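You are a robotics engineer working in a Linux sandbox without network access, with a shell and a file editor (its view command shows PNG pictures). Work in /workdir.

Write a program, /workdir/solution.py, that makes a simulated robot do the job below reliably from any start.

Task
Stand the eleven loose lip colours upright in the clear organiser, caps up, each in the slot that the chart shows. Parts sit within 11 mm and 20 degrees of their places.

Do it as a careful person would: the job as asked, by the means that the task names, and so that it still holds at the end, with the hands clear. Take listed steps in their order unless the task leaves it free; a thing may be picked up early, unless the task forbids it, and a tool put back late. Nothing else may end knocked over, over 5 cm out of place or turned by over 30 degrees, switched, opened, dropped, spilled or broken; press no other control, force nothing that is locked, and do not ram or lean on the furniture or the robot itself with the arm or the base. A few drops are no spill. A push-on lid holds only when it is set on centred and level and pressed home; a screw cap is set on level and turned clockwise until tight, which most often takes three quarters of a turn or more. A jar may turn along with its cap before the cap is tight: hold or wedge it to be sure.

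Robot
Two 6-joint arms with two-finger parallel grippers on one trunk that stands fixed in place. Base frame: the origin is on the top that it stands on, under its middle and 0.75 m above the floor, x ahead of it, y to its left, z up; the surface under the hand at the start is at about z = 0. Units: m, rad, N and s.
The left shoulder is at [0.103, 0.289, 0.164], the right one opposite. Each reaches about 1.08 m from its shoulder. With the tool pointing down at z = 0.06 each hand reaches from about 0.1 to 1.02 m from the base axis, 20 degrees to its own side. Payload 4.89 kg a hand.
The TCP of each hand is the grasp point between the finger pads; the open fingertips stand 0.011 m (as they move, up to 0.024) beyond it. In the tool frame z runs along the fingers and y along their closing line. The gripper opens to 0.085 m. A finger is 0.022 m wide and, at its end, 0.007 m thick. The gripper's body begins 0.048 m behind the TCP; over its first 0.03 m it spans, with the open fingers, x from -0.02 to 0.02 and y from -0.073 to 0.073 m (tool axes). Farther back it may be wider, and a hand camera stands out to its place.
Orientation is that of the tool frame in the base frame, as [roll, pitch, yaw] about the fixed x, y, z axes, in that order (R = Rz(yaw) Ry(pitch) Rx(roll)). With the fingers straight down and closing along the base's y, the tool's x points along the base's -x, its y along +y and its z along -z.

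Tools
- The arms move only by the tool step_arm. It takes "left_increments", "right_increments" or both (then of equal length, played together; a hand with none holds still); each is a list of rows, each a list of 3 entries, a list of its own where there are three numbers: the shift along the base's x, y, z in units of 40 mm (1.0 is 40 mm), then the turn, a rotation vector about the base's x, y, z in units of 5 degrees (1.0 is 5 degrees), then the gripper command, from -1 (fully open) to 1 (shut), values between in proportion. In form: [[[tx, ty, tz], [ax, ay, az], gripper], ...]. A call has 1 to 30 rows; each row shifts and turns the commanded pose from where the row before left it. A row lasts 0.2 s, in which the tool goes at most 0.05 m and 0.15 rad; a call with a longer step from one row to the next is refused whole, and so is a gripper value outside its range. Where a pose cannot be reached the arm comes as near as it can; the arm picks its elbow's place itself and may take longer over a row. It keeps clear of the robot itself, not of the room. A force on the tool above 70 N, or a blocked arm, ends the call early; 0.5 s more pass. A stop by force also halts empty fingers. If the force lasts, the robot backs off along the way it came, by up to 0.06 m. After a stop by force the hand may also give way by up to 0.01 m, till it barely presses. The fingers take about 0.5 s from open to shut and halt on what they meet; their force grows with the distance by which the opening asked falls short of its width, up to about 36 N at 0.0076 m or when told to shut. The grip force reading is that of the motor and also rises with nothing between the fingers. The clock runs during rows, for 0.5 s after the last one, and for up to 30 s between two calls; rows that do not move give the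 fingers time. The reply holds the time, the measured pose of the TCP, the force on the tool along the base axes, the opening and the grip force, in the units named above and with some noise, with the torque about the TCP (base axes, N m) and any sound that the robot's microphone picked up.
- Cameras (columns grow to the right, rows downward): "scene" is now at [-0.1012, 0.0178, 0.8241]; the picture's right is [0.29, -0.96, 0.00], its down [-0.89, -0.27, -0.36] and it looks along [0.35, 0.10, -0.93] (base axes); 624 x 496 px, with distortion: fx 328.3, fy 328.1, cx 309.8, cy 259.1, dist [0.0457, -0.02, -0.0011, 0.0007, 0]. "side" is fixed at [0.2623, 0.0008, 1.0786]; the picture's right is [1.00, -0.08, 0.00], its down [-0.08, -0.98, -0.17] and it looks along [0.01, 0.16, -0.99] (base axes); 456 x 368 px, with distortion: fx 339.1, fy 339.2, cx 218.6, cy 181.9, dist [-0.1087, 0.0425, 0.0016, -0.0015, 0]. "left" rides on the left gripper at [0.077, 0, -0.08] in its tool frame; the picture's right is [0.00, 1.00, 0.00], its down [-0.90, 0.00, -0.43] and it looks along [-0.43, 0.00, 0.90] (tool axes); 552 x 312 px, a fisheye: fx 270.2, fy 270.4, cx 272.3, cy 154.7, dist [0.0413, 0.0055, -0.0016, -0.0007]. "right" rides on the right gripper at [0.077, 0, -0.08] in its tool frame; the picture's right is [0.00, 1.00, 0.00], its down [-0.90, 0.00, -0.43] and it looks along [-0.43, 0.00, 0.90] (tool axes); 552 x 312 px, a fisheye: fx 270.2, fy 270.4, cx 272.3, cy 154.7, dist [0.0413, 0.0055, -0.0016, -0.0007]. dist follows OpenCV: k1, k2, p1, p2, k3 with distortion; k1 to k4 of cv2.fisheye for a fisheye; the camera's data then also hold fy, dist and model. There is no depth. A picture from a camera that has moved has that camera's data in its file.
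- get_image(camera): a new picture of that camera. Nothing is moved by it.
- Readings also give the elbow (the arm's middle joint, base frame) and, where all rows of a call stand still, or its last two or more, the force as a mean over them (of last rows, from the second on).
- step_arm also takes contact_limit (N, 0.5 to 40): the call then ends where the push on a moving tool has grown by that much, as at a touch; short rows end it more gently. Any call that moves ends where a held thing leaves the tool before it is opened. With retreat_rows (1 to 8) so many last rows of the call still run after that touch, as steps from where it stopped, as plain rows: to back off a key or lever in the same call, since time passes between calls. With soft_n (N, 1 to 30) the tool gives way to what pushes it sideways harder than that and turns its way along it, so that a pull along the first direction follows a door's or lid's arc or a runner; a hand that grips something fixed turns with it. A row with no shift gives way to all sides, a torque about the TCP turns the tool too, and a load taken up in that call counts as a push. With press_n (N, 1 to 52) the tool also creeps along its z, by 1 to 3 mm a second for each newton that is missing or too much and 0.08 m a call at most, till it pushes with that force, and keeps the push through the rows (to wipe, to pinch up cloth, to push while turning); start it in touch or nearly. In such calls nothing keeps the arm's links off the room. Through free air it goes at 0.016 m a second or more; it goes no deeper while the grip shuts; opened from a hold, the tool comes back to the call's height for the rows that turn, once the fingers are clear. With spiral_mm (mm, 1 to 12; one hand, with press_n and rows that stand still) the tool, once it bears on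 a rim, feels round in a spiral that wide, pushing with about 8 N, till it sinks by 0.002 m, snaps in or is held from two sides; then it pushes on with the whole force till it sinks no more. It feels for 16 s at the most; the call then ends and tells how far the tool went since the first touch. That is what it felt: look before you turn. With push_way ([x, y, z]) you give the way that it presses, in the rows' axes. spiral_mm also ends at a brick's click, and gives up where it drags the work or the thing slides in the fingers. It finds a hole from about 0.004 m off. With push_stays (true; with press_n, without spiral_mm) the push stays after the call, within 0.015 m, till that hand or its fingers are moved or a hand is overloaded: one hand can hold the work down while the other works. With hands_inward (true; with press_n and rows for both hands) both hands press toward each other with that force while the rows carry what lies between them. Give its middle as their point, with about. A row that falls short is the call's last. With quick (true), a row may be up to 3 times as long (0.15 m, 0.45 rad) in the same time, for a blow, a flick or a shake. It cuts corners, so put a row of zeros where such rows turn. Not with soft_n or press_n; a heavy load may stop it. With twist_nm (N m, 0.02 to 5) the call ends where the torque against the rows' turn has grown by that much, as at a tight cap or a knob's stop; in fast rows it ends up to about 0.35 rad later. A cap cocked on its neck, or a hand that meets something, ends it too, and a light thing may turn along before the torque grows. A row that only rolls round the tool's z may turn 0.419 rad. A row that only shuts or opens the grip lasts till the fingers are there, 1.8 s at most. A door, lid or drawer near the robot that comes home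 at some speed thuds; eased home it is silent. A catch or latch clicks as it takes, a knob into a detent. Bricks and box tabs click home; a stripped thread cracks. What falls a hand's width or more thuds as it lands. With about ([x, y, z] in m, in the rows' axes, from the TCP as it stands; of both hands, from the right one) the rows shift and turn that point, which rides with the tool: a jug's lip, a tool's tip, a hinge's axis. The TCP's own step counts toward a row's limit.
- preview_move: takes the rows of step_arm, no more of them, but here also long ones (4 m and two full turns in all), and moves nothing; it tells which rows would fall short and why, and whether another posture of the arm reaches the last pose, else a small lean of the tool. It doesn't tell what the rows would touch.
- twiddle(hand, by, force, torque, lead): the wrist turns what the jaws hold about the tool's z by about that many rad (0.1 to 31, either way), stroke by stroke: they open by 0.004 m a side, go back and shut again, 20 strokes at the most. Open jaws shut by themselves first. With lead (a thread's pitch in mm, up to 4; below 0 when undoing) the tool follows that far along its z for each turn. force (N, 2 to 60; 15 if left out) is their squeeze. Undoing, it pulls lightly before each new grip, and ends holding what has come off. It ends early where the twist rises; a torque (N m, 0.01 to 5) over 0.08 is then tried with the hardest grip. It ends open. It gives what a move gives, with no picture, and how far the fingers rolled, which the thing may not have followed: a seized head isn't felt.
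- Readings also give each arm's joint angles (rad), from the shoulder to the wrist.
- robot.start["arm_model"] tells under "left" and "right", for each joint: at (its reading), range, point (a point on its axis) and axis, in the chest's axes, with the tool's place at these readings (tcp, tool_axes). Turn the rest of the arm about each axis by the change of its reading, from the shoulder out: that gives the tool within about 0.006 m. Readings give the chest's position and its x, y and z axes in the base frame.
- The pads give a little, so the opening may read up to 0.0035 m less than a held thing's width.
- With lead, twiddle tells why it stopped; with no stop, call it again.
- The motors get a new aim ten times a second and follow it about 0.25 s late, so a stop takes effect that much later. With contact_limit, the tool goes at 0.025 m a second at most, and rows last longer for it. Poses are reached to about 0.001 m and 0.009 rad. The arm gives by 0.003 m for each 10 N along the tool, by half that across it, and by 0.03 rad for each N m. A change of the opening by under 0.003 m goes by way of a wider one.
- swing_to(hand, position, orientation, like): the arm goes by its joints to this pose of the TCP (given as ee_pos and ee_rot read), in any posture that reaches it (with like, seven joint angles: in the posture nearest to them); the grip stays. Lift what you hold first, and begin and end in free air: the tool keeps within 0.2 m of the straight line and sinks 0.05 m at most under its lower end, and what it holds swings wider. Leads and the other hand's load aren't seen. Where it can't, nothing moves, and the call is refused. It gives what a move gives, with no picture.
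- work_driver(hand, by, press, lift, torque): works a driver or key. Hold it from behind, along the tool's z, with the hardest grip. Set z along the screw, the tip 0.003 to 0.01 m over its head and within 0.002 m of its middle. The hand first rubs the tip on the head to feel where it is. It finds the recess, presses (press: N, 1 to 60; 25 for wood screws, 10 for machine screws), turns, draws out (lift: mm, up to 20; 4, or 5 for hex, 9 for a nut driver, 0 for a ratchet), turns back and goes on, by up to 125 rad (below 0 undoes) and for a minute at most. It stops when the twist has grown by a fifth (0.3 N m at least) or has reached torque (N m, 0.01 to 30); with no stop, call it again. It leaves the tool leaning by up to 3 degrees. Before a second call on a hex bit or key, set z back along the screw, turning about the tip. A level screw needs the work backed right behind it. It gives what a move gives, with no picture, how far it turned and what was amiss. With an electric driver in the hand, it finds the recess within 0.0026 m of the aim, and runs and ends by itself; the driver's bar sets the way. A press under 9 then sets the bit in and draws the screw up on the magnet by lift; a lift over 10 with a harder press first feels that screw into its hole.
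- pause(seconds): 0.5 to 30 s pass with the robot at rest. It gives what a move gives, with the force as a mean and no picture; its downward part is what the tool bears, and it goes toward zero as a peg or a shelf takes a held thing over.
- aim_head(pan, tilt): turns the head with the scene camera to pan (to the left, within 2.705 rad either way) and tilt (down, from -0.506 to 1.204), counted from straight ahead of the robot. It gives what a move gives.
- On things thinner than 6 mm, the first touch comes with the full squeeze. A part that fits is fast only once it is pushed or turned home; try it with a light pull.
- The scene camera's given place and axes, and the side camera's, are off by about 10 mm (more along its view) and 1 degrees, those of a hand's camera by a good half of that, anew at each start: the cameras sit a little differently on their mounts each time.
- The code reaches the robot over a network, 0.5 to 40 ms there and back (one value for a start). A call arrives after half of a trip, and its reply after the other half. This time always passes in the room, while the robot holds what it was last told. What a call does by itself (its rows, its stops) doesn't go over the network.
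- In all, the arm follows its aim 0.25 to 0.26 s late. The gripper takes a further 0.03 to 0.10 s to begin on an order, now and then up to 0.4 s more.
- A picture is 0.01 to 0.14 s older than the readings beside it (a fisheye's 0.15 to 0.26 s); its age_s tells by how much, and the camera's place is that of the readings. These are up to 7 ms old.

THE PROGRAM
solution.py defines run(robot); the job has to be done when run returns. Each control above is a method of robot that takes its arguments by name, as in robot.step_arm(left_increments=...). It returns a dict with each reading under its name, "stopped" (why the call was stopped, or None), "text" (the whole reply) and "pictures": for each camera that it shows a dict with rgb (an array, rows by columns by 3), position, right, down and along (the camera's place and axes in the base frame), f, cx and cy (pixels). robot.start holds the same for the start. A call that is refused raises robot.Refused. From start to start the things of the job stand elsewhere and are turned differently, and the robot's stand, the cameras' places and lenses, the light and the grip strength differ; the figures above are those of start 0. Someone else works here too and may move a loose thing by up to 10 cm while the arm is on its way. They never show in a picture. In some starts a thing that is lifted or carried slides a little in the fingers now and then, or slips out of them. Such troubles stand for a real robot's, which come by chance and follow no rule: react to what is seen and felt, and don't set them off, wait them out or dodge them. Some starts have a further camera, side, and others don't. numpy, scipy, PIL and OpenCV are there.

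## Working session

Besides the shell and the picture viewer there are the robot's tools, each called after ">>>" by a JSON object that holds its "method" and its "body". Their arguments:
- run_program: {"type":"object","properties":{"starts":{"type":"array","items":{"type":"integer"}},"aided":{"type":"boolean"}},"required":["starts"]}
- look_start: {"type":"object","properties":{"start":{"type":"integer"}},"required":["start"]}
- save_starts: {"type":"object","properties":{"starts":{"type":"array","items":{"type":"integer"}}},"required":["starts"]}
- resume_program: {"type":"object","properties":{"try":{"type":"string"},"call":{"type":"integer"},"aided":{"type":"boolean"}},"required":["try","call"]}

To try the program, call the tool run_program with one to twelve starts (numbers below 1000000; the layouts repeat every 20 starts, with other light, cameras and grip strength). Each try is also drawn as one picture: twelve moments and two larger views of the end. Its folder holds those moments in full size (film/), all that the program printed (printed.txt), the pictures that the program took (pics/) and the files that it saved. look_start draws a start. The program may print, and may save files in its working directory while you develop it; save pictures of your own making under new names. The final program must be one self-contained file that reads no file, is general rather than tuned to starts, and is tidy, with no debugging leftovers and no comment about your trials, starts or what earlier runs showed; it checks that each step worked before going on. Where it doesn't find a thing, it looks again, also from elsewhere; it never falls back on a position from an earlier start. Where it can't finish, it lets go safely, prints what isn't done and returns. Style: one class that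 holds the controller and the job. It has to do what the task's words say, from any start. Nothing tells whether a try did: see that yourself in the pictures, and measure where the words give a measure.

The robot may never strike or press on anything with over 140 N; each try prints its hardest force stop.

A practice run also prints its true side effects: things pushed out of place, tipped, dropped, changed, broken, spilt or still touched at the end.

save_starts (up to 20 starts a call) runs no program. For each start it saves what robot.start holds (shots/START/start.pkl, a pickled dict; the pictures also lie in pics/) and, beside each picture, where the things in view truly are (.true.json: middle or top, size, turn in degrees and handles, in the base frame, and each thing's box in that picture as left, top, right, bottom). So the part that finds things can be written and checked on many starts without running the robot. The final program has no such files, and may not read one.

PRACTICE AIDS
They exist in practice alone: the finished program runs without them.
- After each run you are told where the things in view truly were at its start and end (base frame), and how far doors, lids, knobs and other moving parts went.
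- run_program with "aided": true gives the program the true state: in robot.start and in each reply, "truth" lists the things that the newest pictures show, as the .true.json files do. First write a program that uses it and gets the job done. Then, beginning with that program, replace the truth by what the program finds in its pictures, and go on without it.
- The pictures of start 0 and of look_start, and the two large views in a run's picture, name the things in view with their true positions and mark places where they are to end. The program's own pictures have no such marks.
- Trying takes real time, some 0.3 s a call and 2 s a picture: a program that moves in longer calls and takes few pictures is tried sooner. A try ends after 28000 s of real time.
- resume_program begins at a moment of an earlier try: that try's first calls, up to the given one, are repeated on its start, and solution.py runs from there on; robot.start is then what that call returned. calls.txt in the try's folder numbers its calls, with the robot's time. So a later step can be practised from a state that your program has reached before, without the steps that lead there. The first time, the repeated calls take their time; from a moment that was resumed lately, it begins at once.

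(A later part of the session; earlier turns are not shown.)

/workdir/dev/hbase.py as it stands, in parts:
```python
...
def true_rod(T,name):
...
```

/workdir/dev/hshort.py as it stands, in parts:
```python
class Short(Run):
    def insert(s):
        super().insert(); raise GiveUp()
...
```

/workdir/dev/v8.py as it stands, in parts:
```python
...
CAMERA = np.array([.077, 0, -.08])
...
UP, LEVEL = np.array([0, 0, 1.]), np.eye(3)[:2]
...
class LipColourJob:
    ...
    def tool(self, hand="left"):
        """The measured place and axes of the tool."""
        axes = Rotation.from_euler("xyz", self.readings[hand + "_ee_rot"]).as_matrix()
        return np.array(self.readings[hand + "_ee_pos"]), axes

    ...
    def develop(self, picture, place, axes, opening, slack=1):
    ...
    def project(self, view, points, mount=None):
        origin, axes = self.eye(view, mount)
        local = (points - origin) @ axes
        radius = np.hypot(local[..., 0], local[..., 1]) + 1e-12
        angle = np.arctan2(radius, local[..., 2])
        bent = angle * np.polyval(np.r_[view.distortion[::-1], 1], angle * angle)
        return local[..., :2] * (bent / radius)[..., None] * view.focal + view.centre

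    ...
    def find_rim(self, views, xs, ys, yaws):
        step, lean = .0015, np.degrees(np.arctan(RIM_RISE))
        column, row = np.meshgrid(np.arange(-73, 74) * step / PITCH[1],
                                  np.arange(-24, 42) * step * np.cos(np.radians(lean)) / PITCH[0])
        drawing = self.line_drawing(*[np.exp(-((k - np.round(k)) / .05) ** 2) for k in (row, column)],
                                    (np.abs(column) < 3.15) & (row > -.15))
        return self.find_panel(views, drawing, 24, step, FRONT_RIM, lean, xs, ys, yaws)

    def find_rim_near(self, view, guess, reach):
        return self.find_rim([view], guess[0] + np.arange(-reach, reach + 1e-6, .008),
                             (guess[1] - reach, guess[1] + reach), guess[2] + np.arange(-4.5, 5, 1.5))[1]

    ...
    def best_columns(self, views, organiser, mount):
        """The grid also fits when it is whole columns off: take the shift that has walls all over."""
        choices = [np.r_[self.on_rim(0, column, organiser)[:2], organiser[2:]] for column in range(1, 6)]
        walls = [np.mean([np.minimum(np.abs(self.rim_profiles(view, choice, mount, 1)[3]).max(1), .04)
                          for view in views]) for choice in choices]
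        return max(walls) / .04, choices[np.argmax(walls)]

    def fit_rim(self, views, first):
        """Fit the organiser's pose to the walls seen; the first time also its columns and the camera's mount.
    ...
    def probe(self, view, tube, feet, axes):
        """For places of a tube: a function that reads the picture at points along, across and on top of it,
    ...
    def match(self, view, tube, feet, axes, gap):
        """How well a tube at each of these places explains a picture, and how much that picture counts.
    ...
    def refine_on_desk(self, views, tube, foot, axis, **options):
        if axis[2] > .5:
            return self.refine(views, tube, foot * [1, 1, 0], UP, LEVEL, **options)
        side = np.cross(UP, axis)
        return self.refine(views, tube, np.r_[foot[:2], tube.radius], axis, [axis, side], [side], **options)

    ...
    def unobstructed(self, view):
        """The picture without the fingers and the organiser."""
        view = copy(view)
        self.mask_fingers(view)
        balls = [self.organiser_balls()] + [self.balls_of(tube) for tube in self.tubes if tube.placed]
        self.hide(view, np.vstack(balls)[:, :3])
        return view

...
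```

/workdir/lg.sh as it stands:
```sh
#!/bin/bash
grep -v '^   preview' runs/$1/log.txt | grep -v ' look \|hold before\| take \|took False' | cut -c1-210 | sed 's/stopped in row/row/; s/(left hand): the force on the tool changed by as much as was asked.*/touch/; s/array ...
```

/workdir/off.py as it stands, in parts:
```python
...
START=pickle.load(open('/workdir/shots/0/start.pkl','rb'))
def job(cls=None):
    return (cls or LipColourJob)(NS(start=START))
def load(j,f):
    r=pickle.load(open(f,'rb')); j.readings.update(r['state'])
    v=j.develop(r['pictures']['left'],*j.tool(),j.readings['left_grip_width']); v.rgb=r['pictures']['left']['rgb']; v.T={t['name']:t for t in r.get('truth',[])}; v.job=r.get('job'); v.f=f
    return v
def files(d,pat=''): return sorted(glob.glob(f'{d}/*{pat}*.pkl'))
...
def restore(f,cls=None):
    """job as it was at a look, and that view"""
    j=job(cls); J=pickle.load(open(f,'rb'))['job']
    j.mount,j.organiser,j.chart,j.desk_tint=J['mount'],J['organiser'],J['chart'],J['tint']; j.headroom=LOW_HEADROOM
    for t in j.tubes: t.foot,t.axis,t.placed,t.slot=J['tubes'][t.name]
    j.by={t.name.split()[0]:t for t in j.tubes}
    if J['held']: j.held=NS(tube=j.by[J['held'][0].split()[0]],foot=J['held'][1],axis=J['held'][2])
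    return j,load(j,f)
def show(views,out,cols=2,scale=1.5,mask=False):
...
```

View /workdir/tmp/m114.png

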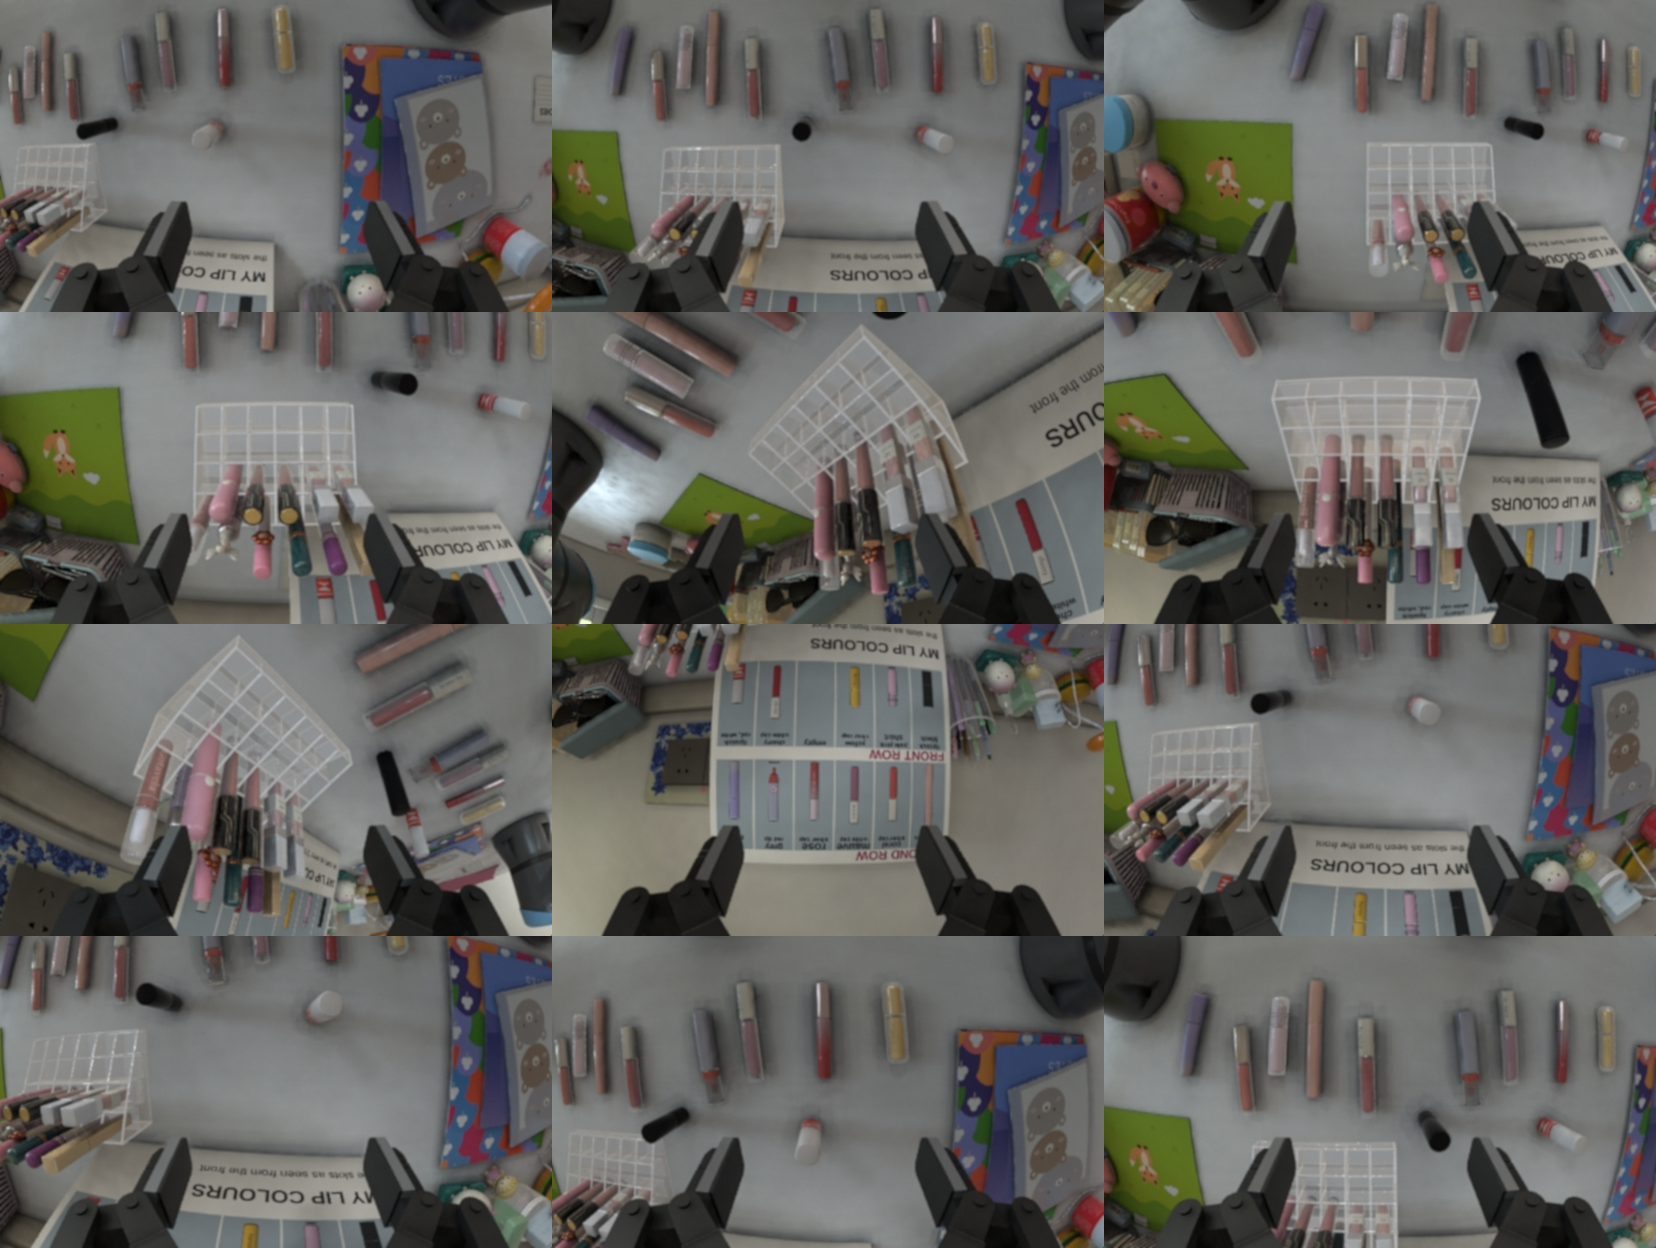

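```bash
cd /workdir && ./lg.sh 029_start114 | cut -c1-200 | head -60; ls runs/029_start114/*.pkl | sed 's#.*/##' | tr '\n' ' '
```

```text
 28 41.5 62 organiser 0.95 [ 0.2864 -0.1653 0.7338 0. ] [ -3.8 -1.3 -11.6] [-0.62 0.35 -0.04]
 32 48.3 73 chart 0.59 [ 4.18e-01 1.07e-02 -2.00e+00 1.90e-03] None
 36 55.4 105 red and white lipstick (0,5) None
 36 55.4 105 black lipstick (0,0) [0.7 0.5 0. ]
 36 55.4 105 yellow gloss (0,2) [2. 1.6 0. ]
 36 55.4 105 pale pink gloss (0,1) [2.2 3.4 0. ]
 36 55.4 105 lilac gloss (1,5) [ 1.5 -0.4 1. ]
 36 55.4 105 grey gloss (1,4) [-0.5 0.4 0.5]
 36 55.4 105 rose gloss (1,3) [ 1.3 -0.2 -0.5]
 36 55.4 105 mauve gloss (1,2) [ 1.4 0.4 -0.5]
 36 55.4 105 coral gloss (1,1) [ 0.6 -2.3 0. ]
 36 55.4 105 nude gloss (1,0) [ 1.2 0.5 -0.5]
 36 55.4 105 cherry gloss (0,4) [ 0.6 -0.1 -0.5]
 36 55.4 105 search ['red and white lipstick']
 48 94.8 149 review 1 None
 72 117.9 206 REV red and white lipstick lost missing; true [-16,262,15] t0
 92 164.2 278 review 2 None 0.28
 116 189.5 319 REV red and white lipstick off true [-16,262,15] t0 err [62.2,-219.6,9.8]
 116 189.5 319 found red and white lipstick true [-16,262,15] t0 err [62.2,-219.6,9.8]
 116 189.5 320 review 3 red and white lipstick
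 140 219.0 363 REV red and white lipstick off true [-16,262,15] t0 err [60.7,-219.7,9.6]
 140 219.0 363 inspect red and white lipstick (([ 0.333,-0.121,0.01 ]),([-0.16,-0.1 ,0.98])) true [-16,262,15] t0 err [60.7,-219.7,9.6]
 148 238.8 377 TROUBLE the fingers did not get hold of the red and white lipstick
 148 238.8 377 review 4 red and white lipstick
 172 259.9 418 REV red and white lipstick off true [-16,262,15] t0 err [64.4,-220.6,9.9]
 172 259.9 418 inspect red and white lipstick (([ 0.338,-0.123,0.01 ]),([-0.22,-0.08,0.97])) true [-16,262,15] t0 err [64.4,-220.6,9.9]
 180 280.7 431 TROUBLE the fingers did not get hold of the red and white lipstick
 180 280.7 432 review 5 red and white lipstick
 204 301.9 473 REV red and white lipstick lost missing; true [-16,262,15] t0
 204 301.9 473 inspect red and white lipstick None missing; true [-16,262,15] t0
 204 301.9 473 TROUBLE the red and white lipstick is not where it was
 208 318.2 488 inspect rose gloss (([0.216,0.111,0.006]),([-1. ,-0.04,0. ])) true [-105,275,7] t90 err [-0.1,-0.0,-0.5]
 213 324.8 494 took True [0.168,0.11,0.026,1.81,-0.0] w 0.0127
 stop 217 [0.3107,0.0254,0.0264] [0.3,0.3,0.2] row 5 touch
 219 335.8 508 laid [0.31,0.026,0.056,-105.114,-0.0]
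 224 345.0 520 inspect rose gloss (([ 0.298,-0.023,0.006]),([0.24,0.97,0. ])) true [21,177,7] t90 err [-0.0,-0.6,-0.5]
 230 351.5 526 took True [0.322,0.071,0.026,76.409,-45.206] w 0.0130
 234 359.3 537 hold true [0,-12,84] t0 err [0.1,-0.5,-0.8]
 stop 239 [0.3062,-0.1787,0.1032] [0.3,-0.7,1.0] row 6 touch
 stop 240 [0.3061,-0.1788,0.1032] [-0.5,0.2,0.5] row 3 touch
 240 368.8 548 lowered [0.306,-0.179,0.103,-0.492,44.977] foot off [ 0.1 -0.3 -1.2] axis [-0.003 -0.007 1. ] F [-0.5,0.2,0.5]
 244 372.8 555 placed rose gloss true [39,-13,43] t0 err [0.4,0.2,0.0]
 244 372.8 555 TROUBLE 
 244 372.8 555 Traceback (most recent call last):
 File "solution.py",line 1636,in finish
 with contextlib.redirect_stdout(out): j.run()
 ~~~~~^^
 File "solution.py",line 1506,in run
 tube.stuck = not self.attempt(self.put_away,tube)
 ~~~~~~~~~~~~^^^^^^^^^^^^^^^^^^^^^
 File "solution.py",line 1631,in attempt
 return super().attempt(logged)
 ~~~~~~~~~~~~~~~^^^^^^^^
 File "solution.py",line 1477,in attempt
 step(*arguments)
 ~~~~^^^^^^^^^^^^
 File "solution.py",line 1626,in logged
 try: step(*a)
 ~~~~^^^^
 File "solution.py",line 1623,in put_away
001_x_<genexpr>.pkl 002_x_<genexpr>.pkl 003_x_<genexpr>.pkl 004_x_<genexpr>.pkl 005_x_<genexpr>.pkl 006_x_<genexpr>.pkl 007_x_<genexpr>.pkl 008_x_<genexpr>.pkl 009_x_<genexpr>.pkl 010_search_<genexpr>.pkl 011_search_<genexpr>.pkl 012_search_<genexpr>.pkl 013_rev01_<genexpr>.pkl 014_rev01_<genexpr>.pkl 015_rev01_<genexpr>.pkl 016_rev01_<genexpr>.pkl 017_rev01_<genexpr>.pkl 018_rev01_<genexpr>.pkl 019_search_<genexpr>.pkl 020_search_<genexpr>.pkl 021_search_<genexpr>.pkl 022_search_<genexpr>.pkl 023_search_<genexpr>.pkl 024_rev02_<genexpr>.pkl 025_rev02_<genexpr>.pkl 026_rev02_<genexpr>.pkl 027_rev02_<genexpr>.pkl 028_rev02_<genexpr>.pkl 029_rev02_<genexpr>.pkl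 030_rev03_<genexpr>.pkl 031_rev03_<genexpr>.pkl 032_rev03_<genexpr>.pkl 033_rev03_<genexpr>.pkl 034_rev03_<genexpr>.pkl 035_rev03_<genexpr>.pkl 036_rev04_<genexpr>.pkl 037_rev04_<genexpr>.pkl 038_rev04_<genexpr>.pkl 039_rev04_<genexpr>.pkl 040_rev04_<genexpr>.pkl 041_rev04_<genexpr>.pkl 042_rev05_<genexpr>.pkl 043_rev05_<genexpr>.pkl 044_rev05_<genexpr>.pkl 045_rev05_<genexpr>.pkl 046_rev05_<genexpr>.pkl 047_rev05_<genexpr>.pkl 048_rose_<genexpr>.pkl 049_rose_<genexpr>.pkl 050_rose_<genexpr>.pkl 051_rose_<genexpr>.pkl 
```

```bash
cd /workdir && sed -n 683,731p dev/main.py; sed -n 1,40p tmp/h1.py
```

```text
    def probe(self, view, tube, feet, axes):
        """For places of a tube: a function that reads the picture at points along, across and on top of it,
        how far the tube points at the camera, and the camera's distance."""
        sight = self.eye(view)[0] - feet - axes * tube.length / 2
        facing = (unit(sight) * axes).sum(1)
        toward = unit(unit(sight) - axes * facing[:, None])
        frames = np.stack([axes, np.cross(axes, toward), toward], 1)

        def read(along, across, height):
            local = np.stack(np.broadcast_arrays(along, across, height), -1)
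            points = feet[:, None] + local.reshape(len(local), -1, 3) @ frames
            pixels, shape = self.project(view, points), (len(feet),) + local.shape[1:-1]
            valid = sample(view.valid, pixels) * ~self.is_behind_walls(points)
            return sample(view.tone, pixels).reshape(shape + (3,)), valid.reshape(shape)

        return read, facing, np.linalg.norm(sight, axis=1)

    def match(self, view, tube, feet, axes, gap):
        """How well a tube at each of these places explains a picture, and how much that picture counts.
        Its bands must have their tones and edges, and the steps between them must be there."""
        read, facing, distance = self.probe(view, tube, feet, axes)
        logs = total = seen = 0
        for low, high, width, *wanted in tube.bands:
            count, inner = int(np.clip((high - low) / (4 * gap), 2, 9)), min(gap, .3 * width)
            across = np.array([-1, -1, 0, 1, 1]) * width / 2 + np.array([-1, 1, 0, -1, 1]) * inner
            tone, valid = read(low + (high - low) * (np.arange(count)[None, :, None] + .5) / count, across,
                               np.sqrt(np.maximum(width ** 2 / 4 - across ** 2, 0)))
            valid = valid[..., 1:4].min(2)
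            edges = np.sqrt(contrast(tone[:, :, [0, 4]] - tone[:, :, [1, 3]]).prod(2))
            like = likeness(tone[:, :, 1:4].mean(2), np.array(wanted), view.slack)
            score = (like * (.25 + .75 * edges) * valid).sum(1)
            weight = np.minimum(3 * valid.mean(1), 1) * np.sqrt(high - low)
            logs, total = logs + weight * np.log(score / (valid.sum(1) + 1e-6) + .02), total + weight
            seen = seen + valid.mean(1) * (high - low) / (tube.bands[:, 1] - tube.bands[:, 0]).sum()
        sideways = np.sqrt(np.maximum(1 - facing ** 2, 0))
        joints = np.r_[tube.bands[:, 0], tube.bands[-1, 1]][:, None, None]
        radii = np.r_[tube.bands[:, 2], tube.bands[-1, 2]][:, None, None] / 2
        outline = np.ones((len(feet),) + radii.shape)
        outline[facing < 0, 0] = outline[facing > 0, -1] = -1
        tone, valid = read(joints + (gap / np.maximum(sideways, .3))[:, None, None, None] * [[-1], [1]],
                           radii * [-.45, 0, .45], radii * [.85, .95, .85] * outline)
        steps = np.diff(np.pad(tube.bands[:, 3:], ((1, 1), (0, 0))), axis=0) * [.3, 1, 1]
        found = np.diff(tone.mean(3), axis=2)[:, :, 0] * [.3, 1, 1]
        there = np.maximum((found * steps).sum(2) / ((steps ** 2).sum(1) + 1e-6), 0)
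        weights = np.maximum(contrast(steps / [.3, 1, 1]) ** 2, np.r_[.15, np.zeros(len(steps) - 2), .15])
        ends = np.where(valid.min((2, 3)) > .99, 1.5 * there / (there + .5), .5) @ weights / weights.sum()
        return (np.exp(logs / (total + 1e-9)) * (.5 + .5 * np.minimum(ends, 1)),
                np.clip((seen - .45) / .45, 0, 1) * np.clip((sideways - .15) / .35, 0, 1) * (.2 / distance) ** 2)

from off import *
from tmp.g3 import views_of
from multiprocessing import Pool
def one(a):
    run,k=a
    try: j,vs,T=views_of(run,k)
    except Exception as e: return []
    out=[]
    for t in j.tubes:
        x=T.get(TRUE[t.name][0])
        if t.placed and x: out.append((run,k,t.name.split()[0],x['tilt'],np.round((np.array(x['centre'])-j.slot_floor(t.slot))*1e3).tolist(),len(vs)))
    return out
jobs=sorted({(f.split('/')[1],int(re.search(r'rev(\d\d)',f).group(1))) for f in glob.glob('runs/02[23]_*/*rev*.pkl')})
R=sum(Pool(8).map(one,jobs),[])
pickle.dump(R,open('tmp/h1.pk','wb'))
print(len(jobs),len(R))
seen=set()
for r in R:
    if r[3]>6 and (r[0],r[2],round(r[3]/3)) not in seen: seen.add((r[0],r[2],round(r[3]/3))); print(r)
```

```bash
cd /workdir && cat off.py; cat tmp/g3.py | head -30
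```

```text
import sys,pickle,glob,time,re
import os
src=open(os.environ.get('SRC','/workdir/dev/main.py')).read()
hb=open('/workdir/dev/hbase.py').read()
exec(src); exec(hb[:hb.index('class Spy')])
NS=SimpleNamespace
START=pickle.load(open('/workdir/shots/0/start.pkl','rb'))
def job(cls=None):
    return (cls or LipColourJob)(NS(start=START))
def load(j,f):
    r=pickle.load(open(f,'rb')); j.readings.update(r['state'])
    v=j.develop(r['pictures']['left'],*j.tool(),j.readings['left_grip_width']); v.rgb=r['pictures']['left']['rgb']; v.T={t['name']:t for t in r.get('truth',[])}; v.job=r.get('job'); v.f=f
    return v
def files(d,pat=''): return sorted(glob.glob(f'{d}/*{pat}*.pkl'))
GOOD=sorted(glob.glob('/workdir/runs/014_*')+glob.glob('/workdir/runs/015_*'))
CAL=pickle.load(open('/workdir/tmp/cal2.pk','rb'))
def ready(d,cls=None):
    j=job(cls); d=d if d.startswith('/') else '/workdir/'+d
    if d in CAL: j.organiser,j.mount,j.desk_tint=CAL[d]
    return j
import json
SLOTS=dict(zip(TUBES,[(0,5),(0,0),(0,2),(0,1),(1,5),(1,4),(1,3),(1,2),(1,1),(1,0),(0,4)]))
def layout(n,cls=None):
    T={}
    for f in glob.glob(f'/workdir/shots/{n}/pics/*.true.json'):
        x=json.load(open(f)); x=x if isinstance(x,list) else x.get('things',x)
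        for t in x: T[t['name']]=t
    j=job(cls); j.T=T; j.headroom=LOW_HEADROOM
    for t in j.tubes:
        r=true_rod(T,t.name); t.slot=SLOTS[t.name]
        if r: t.foot,t.axis=r
    return j
def truth_job(n,cls=None):
    j=layout(n,cls); m=np.mean([t.foot+t.axis*t.length/2 for t in j.tubes if t.axis[2]<.5],0)
    j.m=m; return j
    
def truth_job(n,cls=None):
    j=layout(n,cls); m=np.mean([t.foot+t.axis*t.length/2 for t in j.tubes if t.axis[2]<.5],0)
    o=np.array([.3363,-.0653])+.05*np.round((m[:2]-[.234,.017])/.05)
    j.organiser=np.r_[o,.5,0]; j.chart=np.r_[o+[.125,.184],0,0]; return j
def restore(f,cls=None):
    """job as it was at a look, and that view"""
    j=job(cls); J=pickle.load(open(f,'rb'))['job']
    j.mount,j.organiser,j.chart,j.desk_tint=J['mount'],J['organiser'],J['chart'],J['tint']; j.headroom=LOW_HEADROOM
    for t in j.tubes: t.foot,t.axis,t.placed,t.slot=J['tubes'][t.name]
    j.by={t.name.split()[0]:t for t in j.tubes}
    if J['held']: j.held=NS(tube=j.by[J['held'][0].split()[0]],foot=J['held'][1],axis=J['held'][2])
    return j,load(j,f)
def show(views,out,cols=2,scale=1.5,mask=False):
    ims=[]
    for v in views:
        im=v.rgb.astype(np.float32); im=im*(150/np.median(im))
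        if mask: im=im*(.5+.5*v.valid[...,None])
        im=cv2.resize(np.clip(im,0,255).astype(np.uint8),None,fx=scale,fy=scale,interpolation=cv2.INTER_CUBIC)
        for pts,col in getattr(v,'marks',[]):
            for p in pts: cv2.circle(im,tuple(int(x) for x in (p+.5)*scale),1,col,-1)
        if getattr(v,'crop',None) is not None: x0,y0,x1,y1=[int(c*scale) for c in v.crop]; im=im[y0:y1,x0:x1].copy()
        cv2.putText(im,getattr(v,'label',v.f.split('/')[-1]),(4,14),0,.45,(255,255,0),1); ims.append(im)
    while len(ims)%cols: ims.append(ims[0]*0)
    cv2.imwrite(out,np.vstack([np.hstack(ims[i:i+cols]) for i in range(0,len(ims),cols)])[...,::-1])
from off import *
import sys
def views_of(run,k):
    fs=files('runs/'+run,'rev%02d'%k); j,v=restore(fs[0]); vs=[load(j,f) for f in fs]
    for v in vs: v.slack=CLUTTER_SLACK
    T={}
    for v in vs: T.update(v.T)
    return j,vs,T
if __name__=='__main__':
  for run,k,name in (('023_start19',int(sys.argv[1]),'rose'),('023_start33',int(sys.argv[2]),'rose')):
    j,vs,T=views_of(run,k); t=j.by[name]; f,a=true_rod(T,t.name); floor=j.slot_floor(t.slot)
    print(run,np.round((f-floor)*1e3,1),np.round(a,2))
    u=j.unhidden(vs,t,floor)
    up=j.refine_upright(u,t); print(' upright',up.score,up.shown,np.round((up.foot-floor)*1e3,1))
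    le=j.refine(u,t,f,a,LEVEL,LEVEL,steps=(.002,.001)); print(' true',le.score,le.shown,np.round((le.foot-floor)*1e3,1),np.round(le.axis,2))
    print(' per view',[np.round(np.ravel(j.match(v,t,le.foot[None],le.axis[None],.001)),2).tolist() for v in u])
    print(' per view up',[np.round(np.ravel(j.match(v,t,up.foot[None],up.axis[None],.001)),2).tolist() for v in u])
    for v in vs:
        v.marks=[(j.project(v,f+a*np.linspace(0,t.length,12)[:,None]),(0,255,0))]; c=j.project(v,floor+.05*UP); v.crop=np.r_[c-[80,70],c+[80,70]].clip(0).astype(int); 
        v.crop=[v.crop[0],v.crop[1],v.crop[0]+160,v.crop[1]+140]
    show(vs,f'tmp/g3_{run}.png',3,2.5)
```

```bash
cd /workdir && cat > tmp/i1.py <<'E'
import sys; sys.path.insert(0,'/workdir')
from off import *
np.set_printoptions(linewidth=200,precision=2,suppress=True)
def tones(j,v,t,foot,axis):
    read=j.probe(v,t,foot[None],axis[None])[0]; out=[]
    for low,high,width,*w in t.bands:
        across=np.array([-.3,0,.3])*width
        tone,valid=read(np.linspace(low+.003,high-.003,7)[None,:,None],across,np.sqrt(width**2/4-across**2))
        out.append(tone.mean((0,1,2)))
    return np.array(out)
if __name__=='__main__':
    fs=files('runs/029_start114')
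    j,_=restore(fs[9]); vs=[load(j,f) for f in fs[:4]+fs[8:12]+fs[18:23]]
    T={}
    for v in vs: T.update(v.T)
    print(j.desk_tint)
    t=j.by['red']; f,a=true_rod(T,t.name); print(f,a,t.bands[:,3:])
    for v in vs:
        u=j.unobstructed(v)
        print(v.f[-30:],np.ravel(j.match(u,t,f[None],a[None],.001)),tones(j,u,t,f,a).ravel())
        c=j.project(v,f+.035*UP); x,y=np.clip(c-[40,30],0,[552-80,312-60]).astype(int); v.crop=[x,y,x+80,y+60]
    show(vs,'tmp/i1.png',5,4)
    us=[j.unobstructed(v) for v in vs[:5]]
    for t in j.tubes:
        f,a=true_rod(T,t.name); s=j.refine_on_desk(us,t,f,a)
        print(t.name,'%.2f'%s.score,tones(j,us[1],t,s.foot,s.axis)[t.key_band],t.bands[t.key_band,3:])
E
python tmp/i1.py
```

```text
[-0.01 -0.01]
[0.27 0.1  0.  ] [0. 0. 1.] [[-0.35  0.53 -0.04]
 [ 0.08  0.01  0.  ]]
9_start114/001_x_<genexpr>.pkl [0.08 0.15] [-0.3   0.22 -0.03 -0.06  0.06 -0.02]
9_start114/002_x_<genexpr>.pkl [0.18 0.29] [-0.33  0.33 -0.01  0.13  0.01  0.01]
9_start114/003_x_<genexpr>.pkl [0.18 0.2 ] [-0.42  0.37 -0.01  0.06  0.03  0.02]
9_start114/004_x_<genexpr>.pkl [0.21 0.3 ] [-0.45  0.41 -0.02  0.04  0.02  0.02]
9_start114/009_x_<genexpr>.pkl [0.08 0.09] [-0.07  0.17 -0.    0.17 -0.    0.02]
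rt114/010_search_<genexpr>.pkl [0.08 0.11] [-0.18  0.15 -0.01  0.05  0.01  0.  ]
rt114/011_search_<genexpr>.pkl [0.2  0.36] [-0.29  0.39 -0.03  0.1   0.04 -0.01]
rt114/012_search_<genexpr>.pkl [0.22 0.36] [-0.4   0.41 -0.01  0.09  0.01  0.02]
rt114/019_search_<genexpr>.pkl [0.19 0.31] [-0.46  0.4  -0.02  0.05  0.02  0.02]
rt114/020_search_<genexpr>.pkl [0.75 0.  ] [-0.33  0.5  -0.02  0.06  0.05  0.01]
rt114/021_search_<genexpr>.pkl [0.19 0.  ] [-0.38  0.32 -0.01  0.    0.    0.  ]
rt114/022_search_<genexpr>.pkl [0.17 0.06] [-0.36  0.39 -0.02  0.06  0.05  0.01]
rt114/023_search_<genexpr>.pkl [0.75 0.  ] [0. 0. 0. 0. 0. 0.]
red and white lipstick 0.18 [-0.29  0.32 -0.01] [-0.35  0.53 -0.04]
black lipstick 0.28 [-0.5   0.01 -0.01] [-1.4   0.    0.02]
yellow gloss 0.31 [-0.02  0.11 -0.25] [-0.06  0.13 -0.28]
pale pink gloss 0.35 [ 0.01  0.09 -0.  ] [0.   0.1  0.01]
lilac gloss 0.41 [-0.31  0.07  0.18] [-0.35  0.07  0.18]
grey gloss 0.39 [-0.41  0.54 -0.1 ] [-0.52  0.52 -0.08]
rose gloss 0.29 [-0.45  0.5   0.03] [-0.5   0.53 -0.01]
mauve gloss 0.42 [-0.12  0.17  0.05] [-0.18  0.19  0.06]
coral gloss 0.44 [-0.39  0.35 -0.05] [-0.3   0.38 -0.04]
nude gloss 0.47 [-0.15  0.21 -0.07] [-0.13  0.21 -0.07]
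cherry gloss 0.41 [-0.36  0.36 -0.01] [-0.37  0.41  0.01]
```

View /workdir/tmp/i1.png

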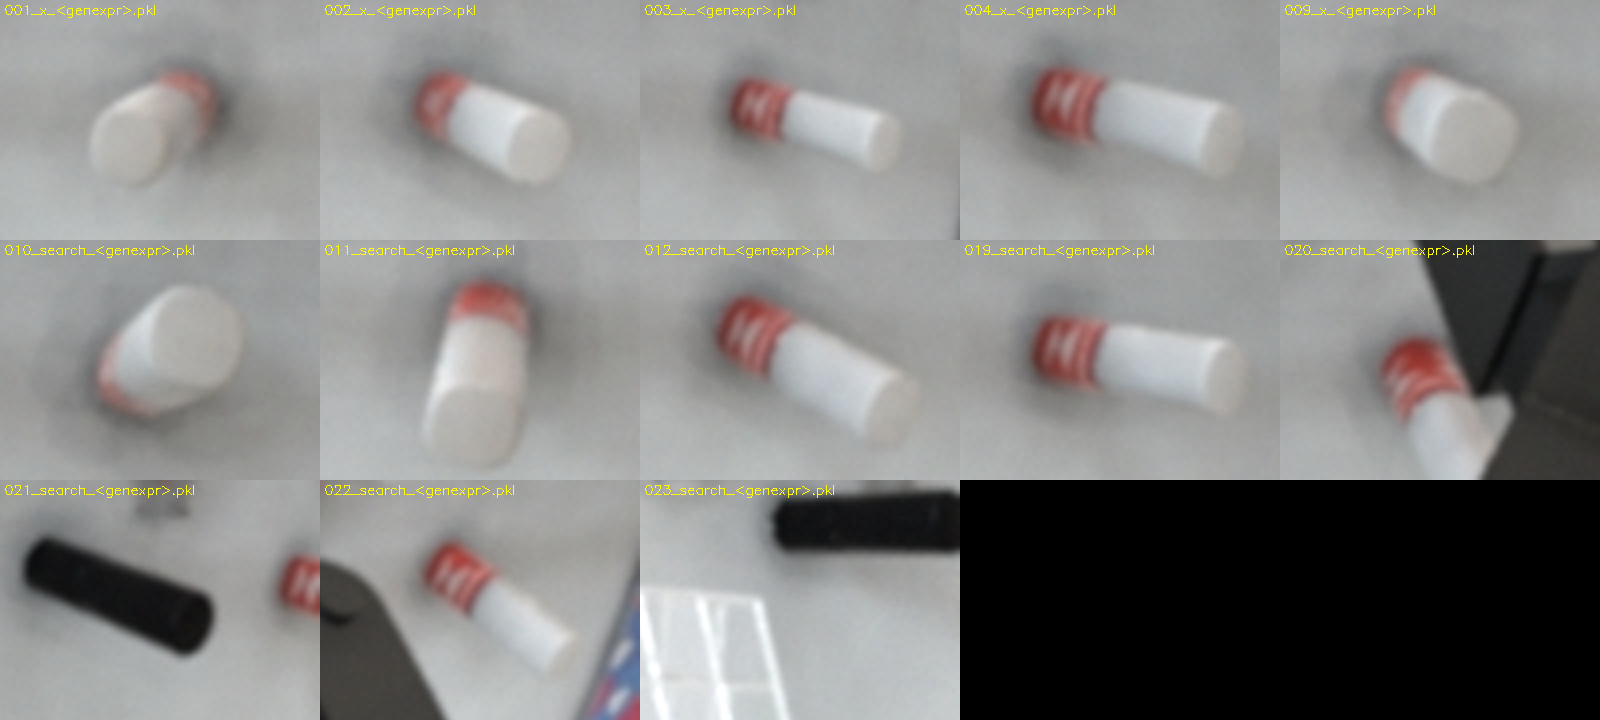

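>>> {"method": "save_starts", "body": {"starts": [114,200,201,202,203,204,205,206,207,208,209,210,211,212,213,214,215,216,217,218]}}

```text
shots/114: start.pkl, pics/000_scene.true.json, pics/000_right.true.json, pics/000_left.true.json, pics/000_side.true.json
shots/200: start.pkl, pics/000_scene.true.json, pics/000_right.true.json, pics/000_left.true.json, pics/000_side.true.json
shots/201: start.pkl, pics/000_scene.true.json, pics/000_right.true.json, pics/000_left.true.json, pics/000_side.true.json
shots/202: start.pkl, pics/000_scene.true.json, pics/000_right.true.json, pics/000_left.true.json, pics/000_side.true.json
shots/203: start.pkl, pics/000_scene.true.json, pics/000_right.true.json, pics/000_left.true.json, pics/000_side.true.json
shots/204: start.pkl, pics/000_scene.true.json, pics/000_right.true.json, pics/000_left.true.json, pics/000_side.true.json
shots/205: start.pkl, pics/000_scene.true.json, pics/000_right.true.json, pics/000_left.true.json, pics/000_side.true.json
shots/206: start.pkl, pics/000_scene.true.json, pics/000_right.true.json, pics/000_left.true.json, pics/000_side.true.json
shots/207: start.pkl, pics/000_scene.true.json, pics/000_right.true.json, pics/000_left.true.json, pics/000_side.true.json
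shots/208: start.pkl, pics/000_scene.true.json, pics/000_right.true.json, pics/000_left.true.json, pics/000_side.true.json
shots/209: start.pkl, pics/000_scene.true.json, pics/000_right.true.json, pics/000_left.true.json, pics/000_side.true.json
shots/210: start.pkl, pics/000_scene.true.json, pics/000_right.true.json, pics/000_left.true.json, pics/000_side.true.json
shots/211: start.pkl, pics/000_scene.true.json, pics/000_right.true.json, pics/000_left.true.json, pics/000_side.true.json
shots/212: start.pkl, pics/000_scene.true.json, pics/000_right.true.json, pics/000_left.true.json, pics/000_side.true.json
shots/213: start.pkl, pics/000_scene.true.json, pics/000_right.true.json, pics/000_left.true.json, pics/000_side.true.json
shots/214: start.pkl, pics/000_scene.true.json, pics/000_right.true.json, pics/000_left.true.json, pics/000_side.true.json
shots/215: start.pkl, pics/000_scene.true.json, pics/000_right.true.json, pics/000_left.true.json, pics/000_side.true.json
shots/216: start.pkl, pics/000_scene.true.json, pics/000_right.true.json, pics/000_left.true.json, pics/000_side.true.json
shots/217: start.pkl, pics/000_scene.true.json, pics/000_right.true.json, pics/000_left.true.json, pics/000_side.true.json
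shots/218: start.pkl, pics/000_scene.true.json, pics/000_right.true.json, pics/000_left.true.json, pics/000_side.true.json
```

```bash
cd /workdir; ls shots | tr '\n' ' '; ls shots/200 shots/200/pics; cat runs/028_start114/pics/008_left.json; df -h /workdir | tail -1; nproc
```

```text
0 1 10 11 114 12 13 14 15 16 17 18 19 2 200 201 202 203 204 205 206 207 208 209 210 211 212 213 214 215 216 217 218 3 4 5 6 7 8 9 shots/200:
pics
start.pkl

shots/200/pics:
000_left.json
000_left.png
000_left.true.json
000_right.json
000_right.png
000_right.true.json
000_scene.json
000_scene.png
000_scene.true.json
000_side.json
000_side.png
000_side.true.json
{"position": [0.2224, 0.1707, 0.3256], "right": [0.0003, 1.0, -0.0009], "down": [0.9724, -0.0001, 0.2335], "along": [0.2335, -0.001, -0.9724], "f": 270.2, "cx": 272.3, "cy": 154.7, "fy": 270.4, "dist": [0.0413, 0.0055, -0.0016, -0.0007], "model": "fisheye", "age_s": 0.211}/dev/vda        252G  6.5G   75G   9% /
2
```

```bash
cd /workdir && cat > tmp/ds.py <<'E'
"""dataset of the stock views of every start that was run"""
import sys; sys.path.insert(0,'/workdir')
from off import *
from PIL import Image
CAMAX=None
def pic(f):
    p=json.load(open(f[:-3]+'json')); p['rgb']=np.array(Image.open(f).convert('RGB')); return p
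P0=START['pictures']['left']
j0=job(); R0=j0.tool()[1].T@np.array([P0[k] for k in('right','down','along')]).T
def tool_of(p):
    A=Rotation.from_matrix(np.array([p[k] for k in('right','down','along')]).T@R0.T).as_matrix()
    return np.array(p['position'])-A@CAMERA,A
def runs():
    out={}
    for d in sorted(glob.glob('/workdir/runs/0[2-9]*_start*')):
        if int(d.split('/')[-1][:3])<21: continue
        fs=sorted(glob.glob(d+'/pics/*_left.png'))[1:]
        if len(fs)>=9: out[int(d.split('start')[1])]=fs
    return out
def truth(n):
    T={}
    for f in glob.glob(f'/workdir/shots/{n%20}/pics/*.true.json'):
        x=json.load(open(f)); x=x if isinstance(x,list) else x.get('things',x)
        for t in x: T[t['name']]=t
    return T
def views(j,fs,opening=.085):
    vs=[]
    for f in fs:
        p=pic(f); v=j.develop(p,*tool_of(p),opening); v.rgb=p['rgb']; v.f=f; vs.append(v)
    return vs
def blur(rgb):
    g=rgb.astype(np.float32).mean(2)
    def slope(s):
        b=cv2.GaussianBlur(g,(0,0),s); return np.hypot(cv2.Sobel(b,-1,1,0,ksize=1),cv2.Sobel(b,-1,0,1,ksize=1))
    fine,coarse=cv2.dilate(slope(.5),np.ones((3,3))),slope(2)
    m=coarse>np.percentile(coarse,99.5)
    return np.median(fine[m]/coarse[m])
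def noise(rgb):
    g=rgb.astype(np.float32).mean(2); return np.median(np.abs(g-cv2.GaussianBlur(g,(0,0),1.5))[:150]/(g[:150]+8))
E
cat > tmp/i2.py <<'E'
from ds import *
from multiprocessing import Pool
def cal(a):
    n,fs=a; j=job(); vs=views(j,fs[:9])
    score,j.organiser=j.find_rim(vs[:3],np.arange(.2,.46,.012),(-.35,.15),np.arange(-12,13,3))
    j.organiser=j.find_rim_near(vs[3],j.organiser,.04)*[1,1,1,0]
    ag,o,m=j.fit_rim(vs[3:7],first=True)
    return n,(o,m,score,ag,j.best_columns(vs[3:7],o,m)[0])
if __name__=='__main__':
    C=pickle.load(open('tmp/cal3.pk','rb')) if os.path.exists('tmp/cal3.pk') else {}
    R=runs(); C.update(Pool(2).map(cal,[a for a in R.items() if a[0] not in C])); pickle.dump(C,open('tmp/cal3.pk','wb'))
    rows=[]
    for n,fs in R.items():
        p=[pic(f)['rgb'] for f in fs[:3]]; s=pic(fs[0][:-12]+'000_left.png')['rgb']
        rows.append((np.mean([blur(x) for x in p]),n,[round(blur(x),2) for x in p],blur(s),np.median(p[1]),noise(p[1]),*C[n][2:]))
    for r in sorted(rows): print('%.2f %4d %s start %.2f level %3d noise %.4f | rim %.2f agree %.2f cols %.2f'%(r[0],r[1],[float(x) for x in r[2]],*r[3:]))
E
time python tmp/i2.py
```

```text
1.91   35 [1.9199999570846558, 1.8799999952316284, 1.9299999475479126] start 1.91 level 109 noise 0.0054 | rim 0.27 agree 0.88 cols 1.00
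1.96  100 [1.9800000190734863, 1.9199999570846558, 1.9800000190734863] start 1.96 level 103 noise 0.0057 | rim 0.39 agree 0.93 cols 0.99
1.97    6 [1.9800000190734863, 1.9299999475479126, 1.9900000095367432] start 1.95 level 108 noise 0.0057 | rim 0.32 agree 0.83 cols 0.99
1.98  114 [1.9299999475479126, 2.0, 2.0] start 1.93 level 103 noise 0.0067 | rim 0.40 agree 0.95 cols 1.00
1.99  103 [1.9900000095367432, 1.9700000286102295, 2.009999990463257] start 1.88 level 113 noise 0.0059 | rim 0.37 agree 1.00 cols 1.00
2.03   46 [2.0, 1.9900000095367432, 2.0999999046325684] start 2.01 level 112 noise 0.0055 | rim 0.35 agree 0.91 cols 1.00
2.07   19 [2.0799999237060547, 2.009999990463257, 2.109999895095825] start 2.05 level  99 noise 0.0061 | rim 0.37 agree 0.83 cols 0.97
2.13    5 [2.140000104904175, 2.130000114440918, 2.109999895095825] start 2.17 level  87 noise 0.0064 | rim 0.40 agree 0.91 cols 1.00
2.16  121 [2.200000047683716, 2.109999895095825, 2.1600000858306885] start 2.19 level  93 noise 0.0070 | rim 0.43 agree 0.97 cols 1.00
2.17  110 [2.1500000953674316, 2.180000066757202, 2.180000066757202] start 2.14 level  80 noise 0.0064 | rim 0.47 agree 0.99 cols 1.00
2.20  113 [2.2200000286102295, 2.180000066757202, 2.190000057220459] start 2.10 level 116 noise 0.0057 | rim 0.31 agree 0.98 cols 0.99
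2.22  101 [2.2799999713897705, 2.1700000762939453, 2.200000047683716] start 2.16 level  91 noise 0.0070 | rim 0.50 agree 0.99 cols 1.00
2.22  108 [2.259999990463257, 2.1600000858306885, 2.240000009536743] start 2.26 level  76 noise 0.0069 | rim 0.46 agree 0.97 cols 1.00
2.24   38 [2.2200000286102295, 2.200000047683716, 2.2899999618530273] start 2.21 level  99 noise 0.0060 | rim 0.49 agree 0.98 cols 1.00
2.24   36 [2.2100000381469727, 2.200000047683716, 2.309999942779541] start 2.10 level  99 noise 0.0057 | rim 0.58 agree 0.99 cols 1.00
2.32    2 [2.299999952316284, 2.2799999713897705, 2.380000114440918] start 2.34 level  94 noise 0.0061 | rim 0.40 agree 0.94 cols 1.00
2.33   37 [2.3399999141693115, 2.309999942779541, 2.3299999237060547] start 2.24 level  86 noise 0.0077 | rim 0.41 agree 0.98 cols 1.00
2.33  123 [2.390000104904175, 2.259999990463257, 2.3399999141693115] start 2.23 level  83 noise 0.0079 | rim 0.53 agree 0.99 cols 1.00
2.34  122 [2.380000114440918, 2.240000009536743, 2.380000114440918] start 2.26 level 123 noise 0.0054 | rim 0.50 agree 0.99 cols 1.00
2.35    4 [2.3299999237060547, 2.319999933242798, 2.4000000953674316] start 2.31 level  91 noise 0.0065 | rim 0.34 agree 0.84 cols 0.99
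2.37  115 [2.3499999046325684, 2.319999933242798, 2.440000057220459] start 2.34 level 118 noise 0.0058 | rim 0.46 agree 0.90 cols 1.00
2.37  105 [2.369999885559082, 2.4100000858306885, 2.3399999141693115] start 2.32 level  90 noise 0.0065 | rim 0.39 agree 1.00 cols 1.00
2.39  104 [2.4000000953674316, 2.359999895095825, 2.4100000858306885] start 2.44 level  94 noise 0.0066 | rim 0.43 agree 0.93 cols 1.00
2.40   13 [2.4100000858306885, 2.390000104904175, 2.4000000953674316] start 2.42 level 128 noise 0.0061 | rim 0.48 agree 0.97 cols 1.00
2.41  109 [2.430000066757202, 2.3499999046325684, 2.440000057220459] start 2.38 level  98 noise 0.0068 | rim 0.43 agree 0.85 cols 1.00
2.44   10 [2.490000009536743, 2.380000114440918, 2.450000047683716] start 2.38 level  97 noise 0.0060 | rim 0.55 agree 0.92 cols 1.00
2.44    8 [2.490000009536743, 2.430000066757202, 2.4100000858306885] start 2.79 level 124 noise 0.0061 | rim 0.38 agree 0.91 cols 1.00
2.47   34 [2.440000057220459, 2.5, 2.4600000381469727] start 2.43 level  86 noise 0.0078 | rim 0.46 agree 0.98 cols 1.00
2.47    7 [2.5299999713897705, 2.3499999046325684, 2.5299999713897705] start 2.41 level 103 noise 0.0061 | rim 0.41 agree 0.96 cols 1.00
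2.47   18 [2.569999933242798, 2.450000047683716, 2.390000104904175] start 2.31 level  84 noise 0.0063 | rim 0.42 agree 0.94 cols 1.00
2.47   12 [2.5199999809265137, 2.4100000858306885, 2.490000009536743] start 2.30 level 100 noise 0.0062 | rim 0.45 agree 0.97 cols 1.00
2.48  106 [2.430000066757202, 2.4700000286102295, 2.5399999618530273] start 2.33 level  88 noise 0.0064 | rim 0.33 agree 0.88 cols 1.00
2.53   44 [2.5199999809265137, 2.450000047683716, 2.619999885559082] start 2.48 level 120 noise 0.0058 | rim 0.44 agree 0.96 cols 1.00
2.53  102 [2.5299999713897705, 2.4800000190734863, 2.5899999141693115] start 2.44 level 122 noise 0.0056 | rim 0.42 agree 0.93 cols 1.00
2.54   15 [2.5, 2.4700000286102295, 2.6500000953674316] start 2.52 level  92 noise 0.0067 | rim 0.37 agree 0.95 cols 1.00
2.56  116 [2.569999933242798, 2.5199999809265137, 2.5899999141693115] start 2.54 level 107 noise 0.0061 | rim 0.56 agree 1.00 cols 1.00
2.57  107 [2.569999933242798, 2.490000009536743, 2.6600000858306885] start 2.51 level  90 noise 0.0067 | rim 0.54 agree 0.95 cols 1.00
2.66   42 [2.7100000381469727, 2.559999942779541, 2.700000047683716] start 2.42 level 113 noise 0.0062 | rim 0.47 agree 0.99 cols 1.00
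2.66   32 [2.700000047683716, 2.5799999237060547, 2.700000047683716] start 2.53 level  99 noise 0.0060 | rim 0.47 agree 0.94 cols 1.00
2.67    3 [2.680000066757202, 2.5999999046325684, 2.7200000286102295] start 2.45 level  91 noise 0.0077 | rim 0.56 agree 1.00 cols 1.00
2.70    0 [2.690000057220459, 2.630000114440918, 2.7899999618530273] start 2.64 level  98 noise 0.0063 | rim 0.54 agree 0.93 cols 1.00
2.71  119 [2.799999952316284, 2.569999933242798, 2.759999990463257] start 2.81 level  88 noise 0.0070 | rim 0.51 agree 1.00 cols 1.00
2.73   25 [2.740000009536743, 2.680000066757202, 2.759999990463257] start 2.95 level  80 noise 0.0074 | rim 0.47 agree 1.00 cols 1.00
2.73  120 [2.680000066757202, 2.700000047683716, 2.819999933242798] start 2.69 level  80 noise 0.0072 | rim 0.63 agree 0.98 cols 1.00
2.74   14 [2.819999933242798, 2.680000066757202, 2.7300000190734863] start 2.78 level  99 noise 0.0081 | rim 0.38 agree 1.00 cols 1.00
2.78   39 [2.809999942779541, 2.6600000858306885, 2.859999895095825] start 2.67 level  92 noise 0.0067 | rim 0.50 agree 1.00 cols 1.00
2.78   31 [2.7799999713897705, 2.700000047683716, 2.8499999046325684] start 2.72 level  73 noise 0.0090 | rim 0.55 agree 0.96 cols 1.00
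2.82  118 [2.9000000953674316, 2.7100000381469727, 2.8399999141693115] start 2.71 level 111 noise 0.0062 | rim 0.49 agree 0.99 cols 1.00
2.82   40 [2.859999895095825, 2.690000057220459, 2.9200000762939453] start 2.86 level  96 noise 0.0069 | rim 0.42 agree 0.98 cols 1.00
2.84  117 [2.759999990463257, 2.7699999809265137, 2.990000009536743] start 2.61 level  88 noise 0.0085 | rim 0.46 agree 0.98 cols 1.00
2.89    9 [2.9000000953674316, 2.799999952316284, 2.9700000286102295] start 3.09 level  86 noise 0.0078 | rim 0.32 agree 0.87 cols 1.00
2.96  112 [2.950000047683716, 2.8299999237060547, 3.0999999046325684] start 2.95 level  97 noise 0.0068 | rim 0.56 agree 1.00 cols 1.00
2.97   17 [2.9600000381469727, 2.859999895095825, 3.0999999046325684] start 3.13 level  88 noise 0.0085 | rim 0.49 agree 0.99 cols 1.00
3.00   33 [2.9000000953674316, 2.9700000286102295, 3.130000114440918] start 2.69 level 117 noise 0.0075 | rim 0.45 agree 0.99 cols 1.00
3.00  111 [3.0199999809265137, 3.009999990463257, 2.9700000286102295] start 2.96 level  93 noise 0.0083 | rim 0.54 agree 1.00 cols 1.00
3.04   11 [2.9000000953674316, 3.0799999237060547, 3.140000104904175] start 2.83 level 103 noise 0.0080 | rim 0.60 agree 1.00 cols 1.00
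3.17   21 [3.1700000762939453, 3.0999999046325684, 3.240000009536743] start 2.85 level 110 noise 0.0076 | rim 0.59 agree 1.00 cols 1.00
real	6m30.013s
user	11m15.484s
sys	0m8.818s
```

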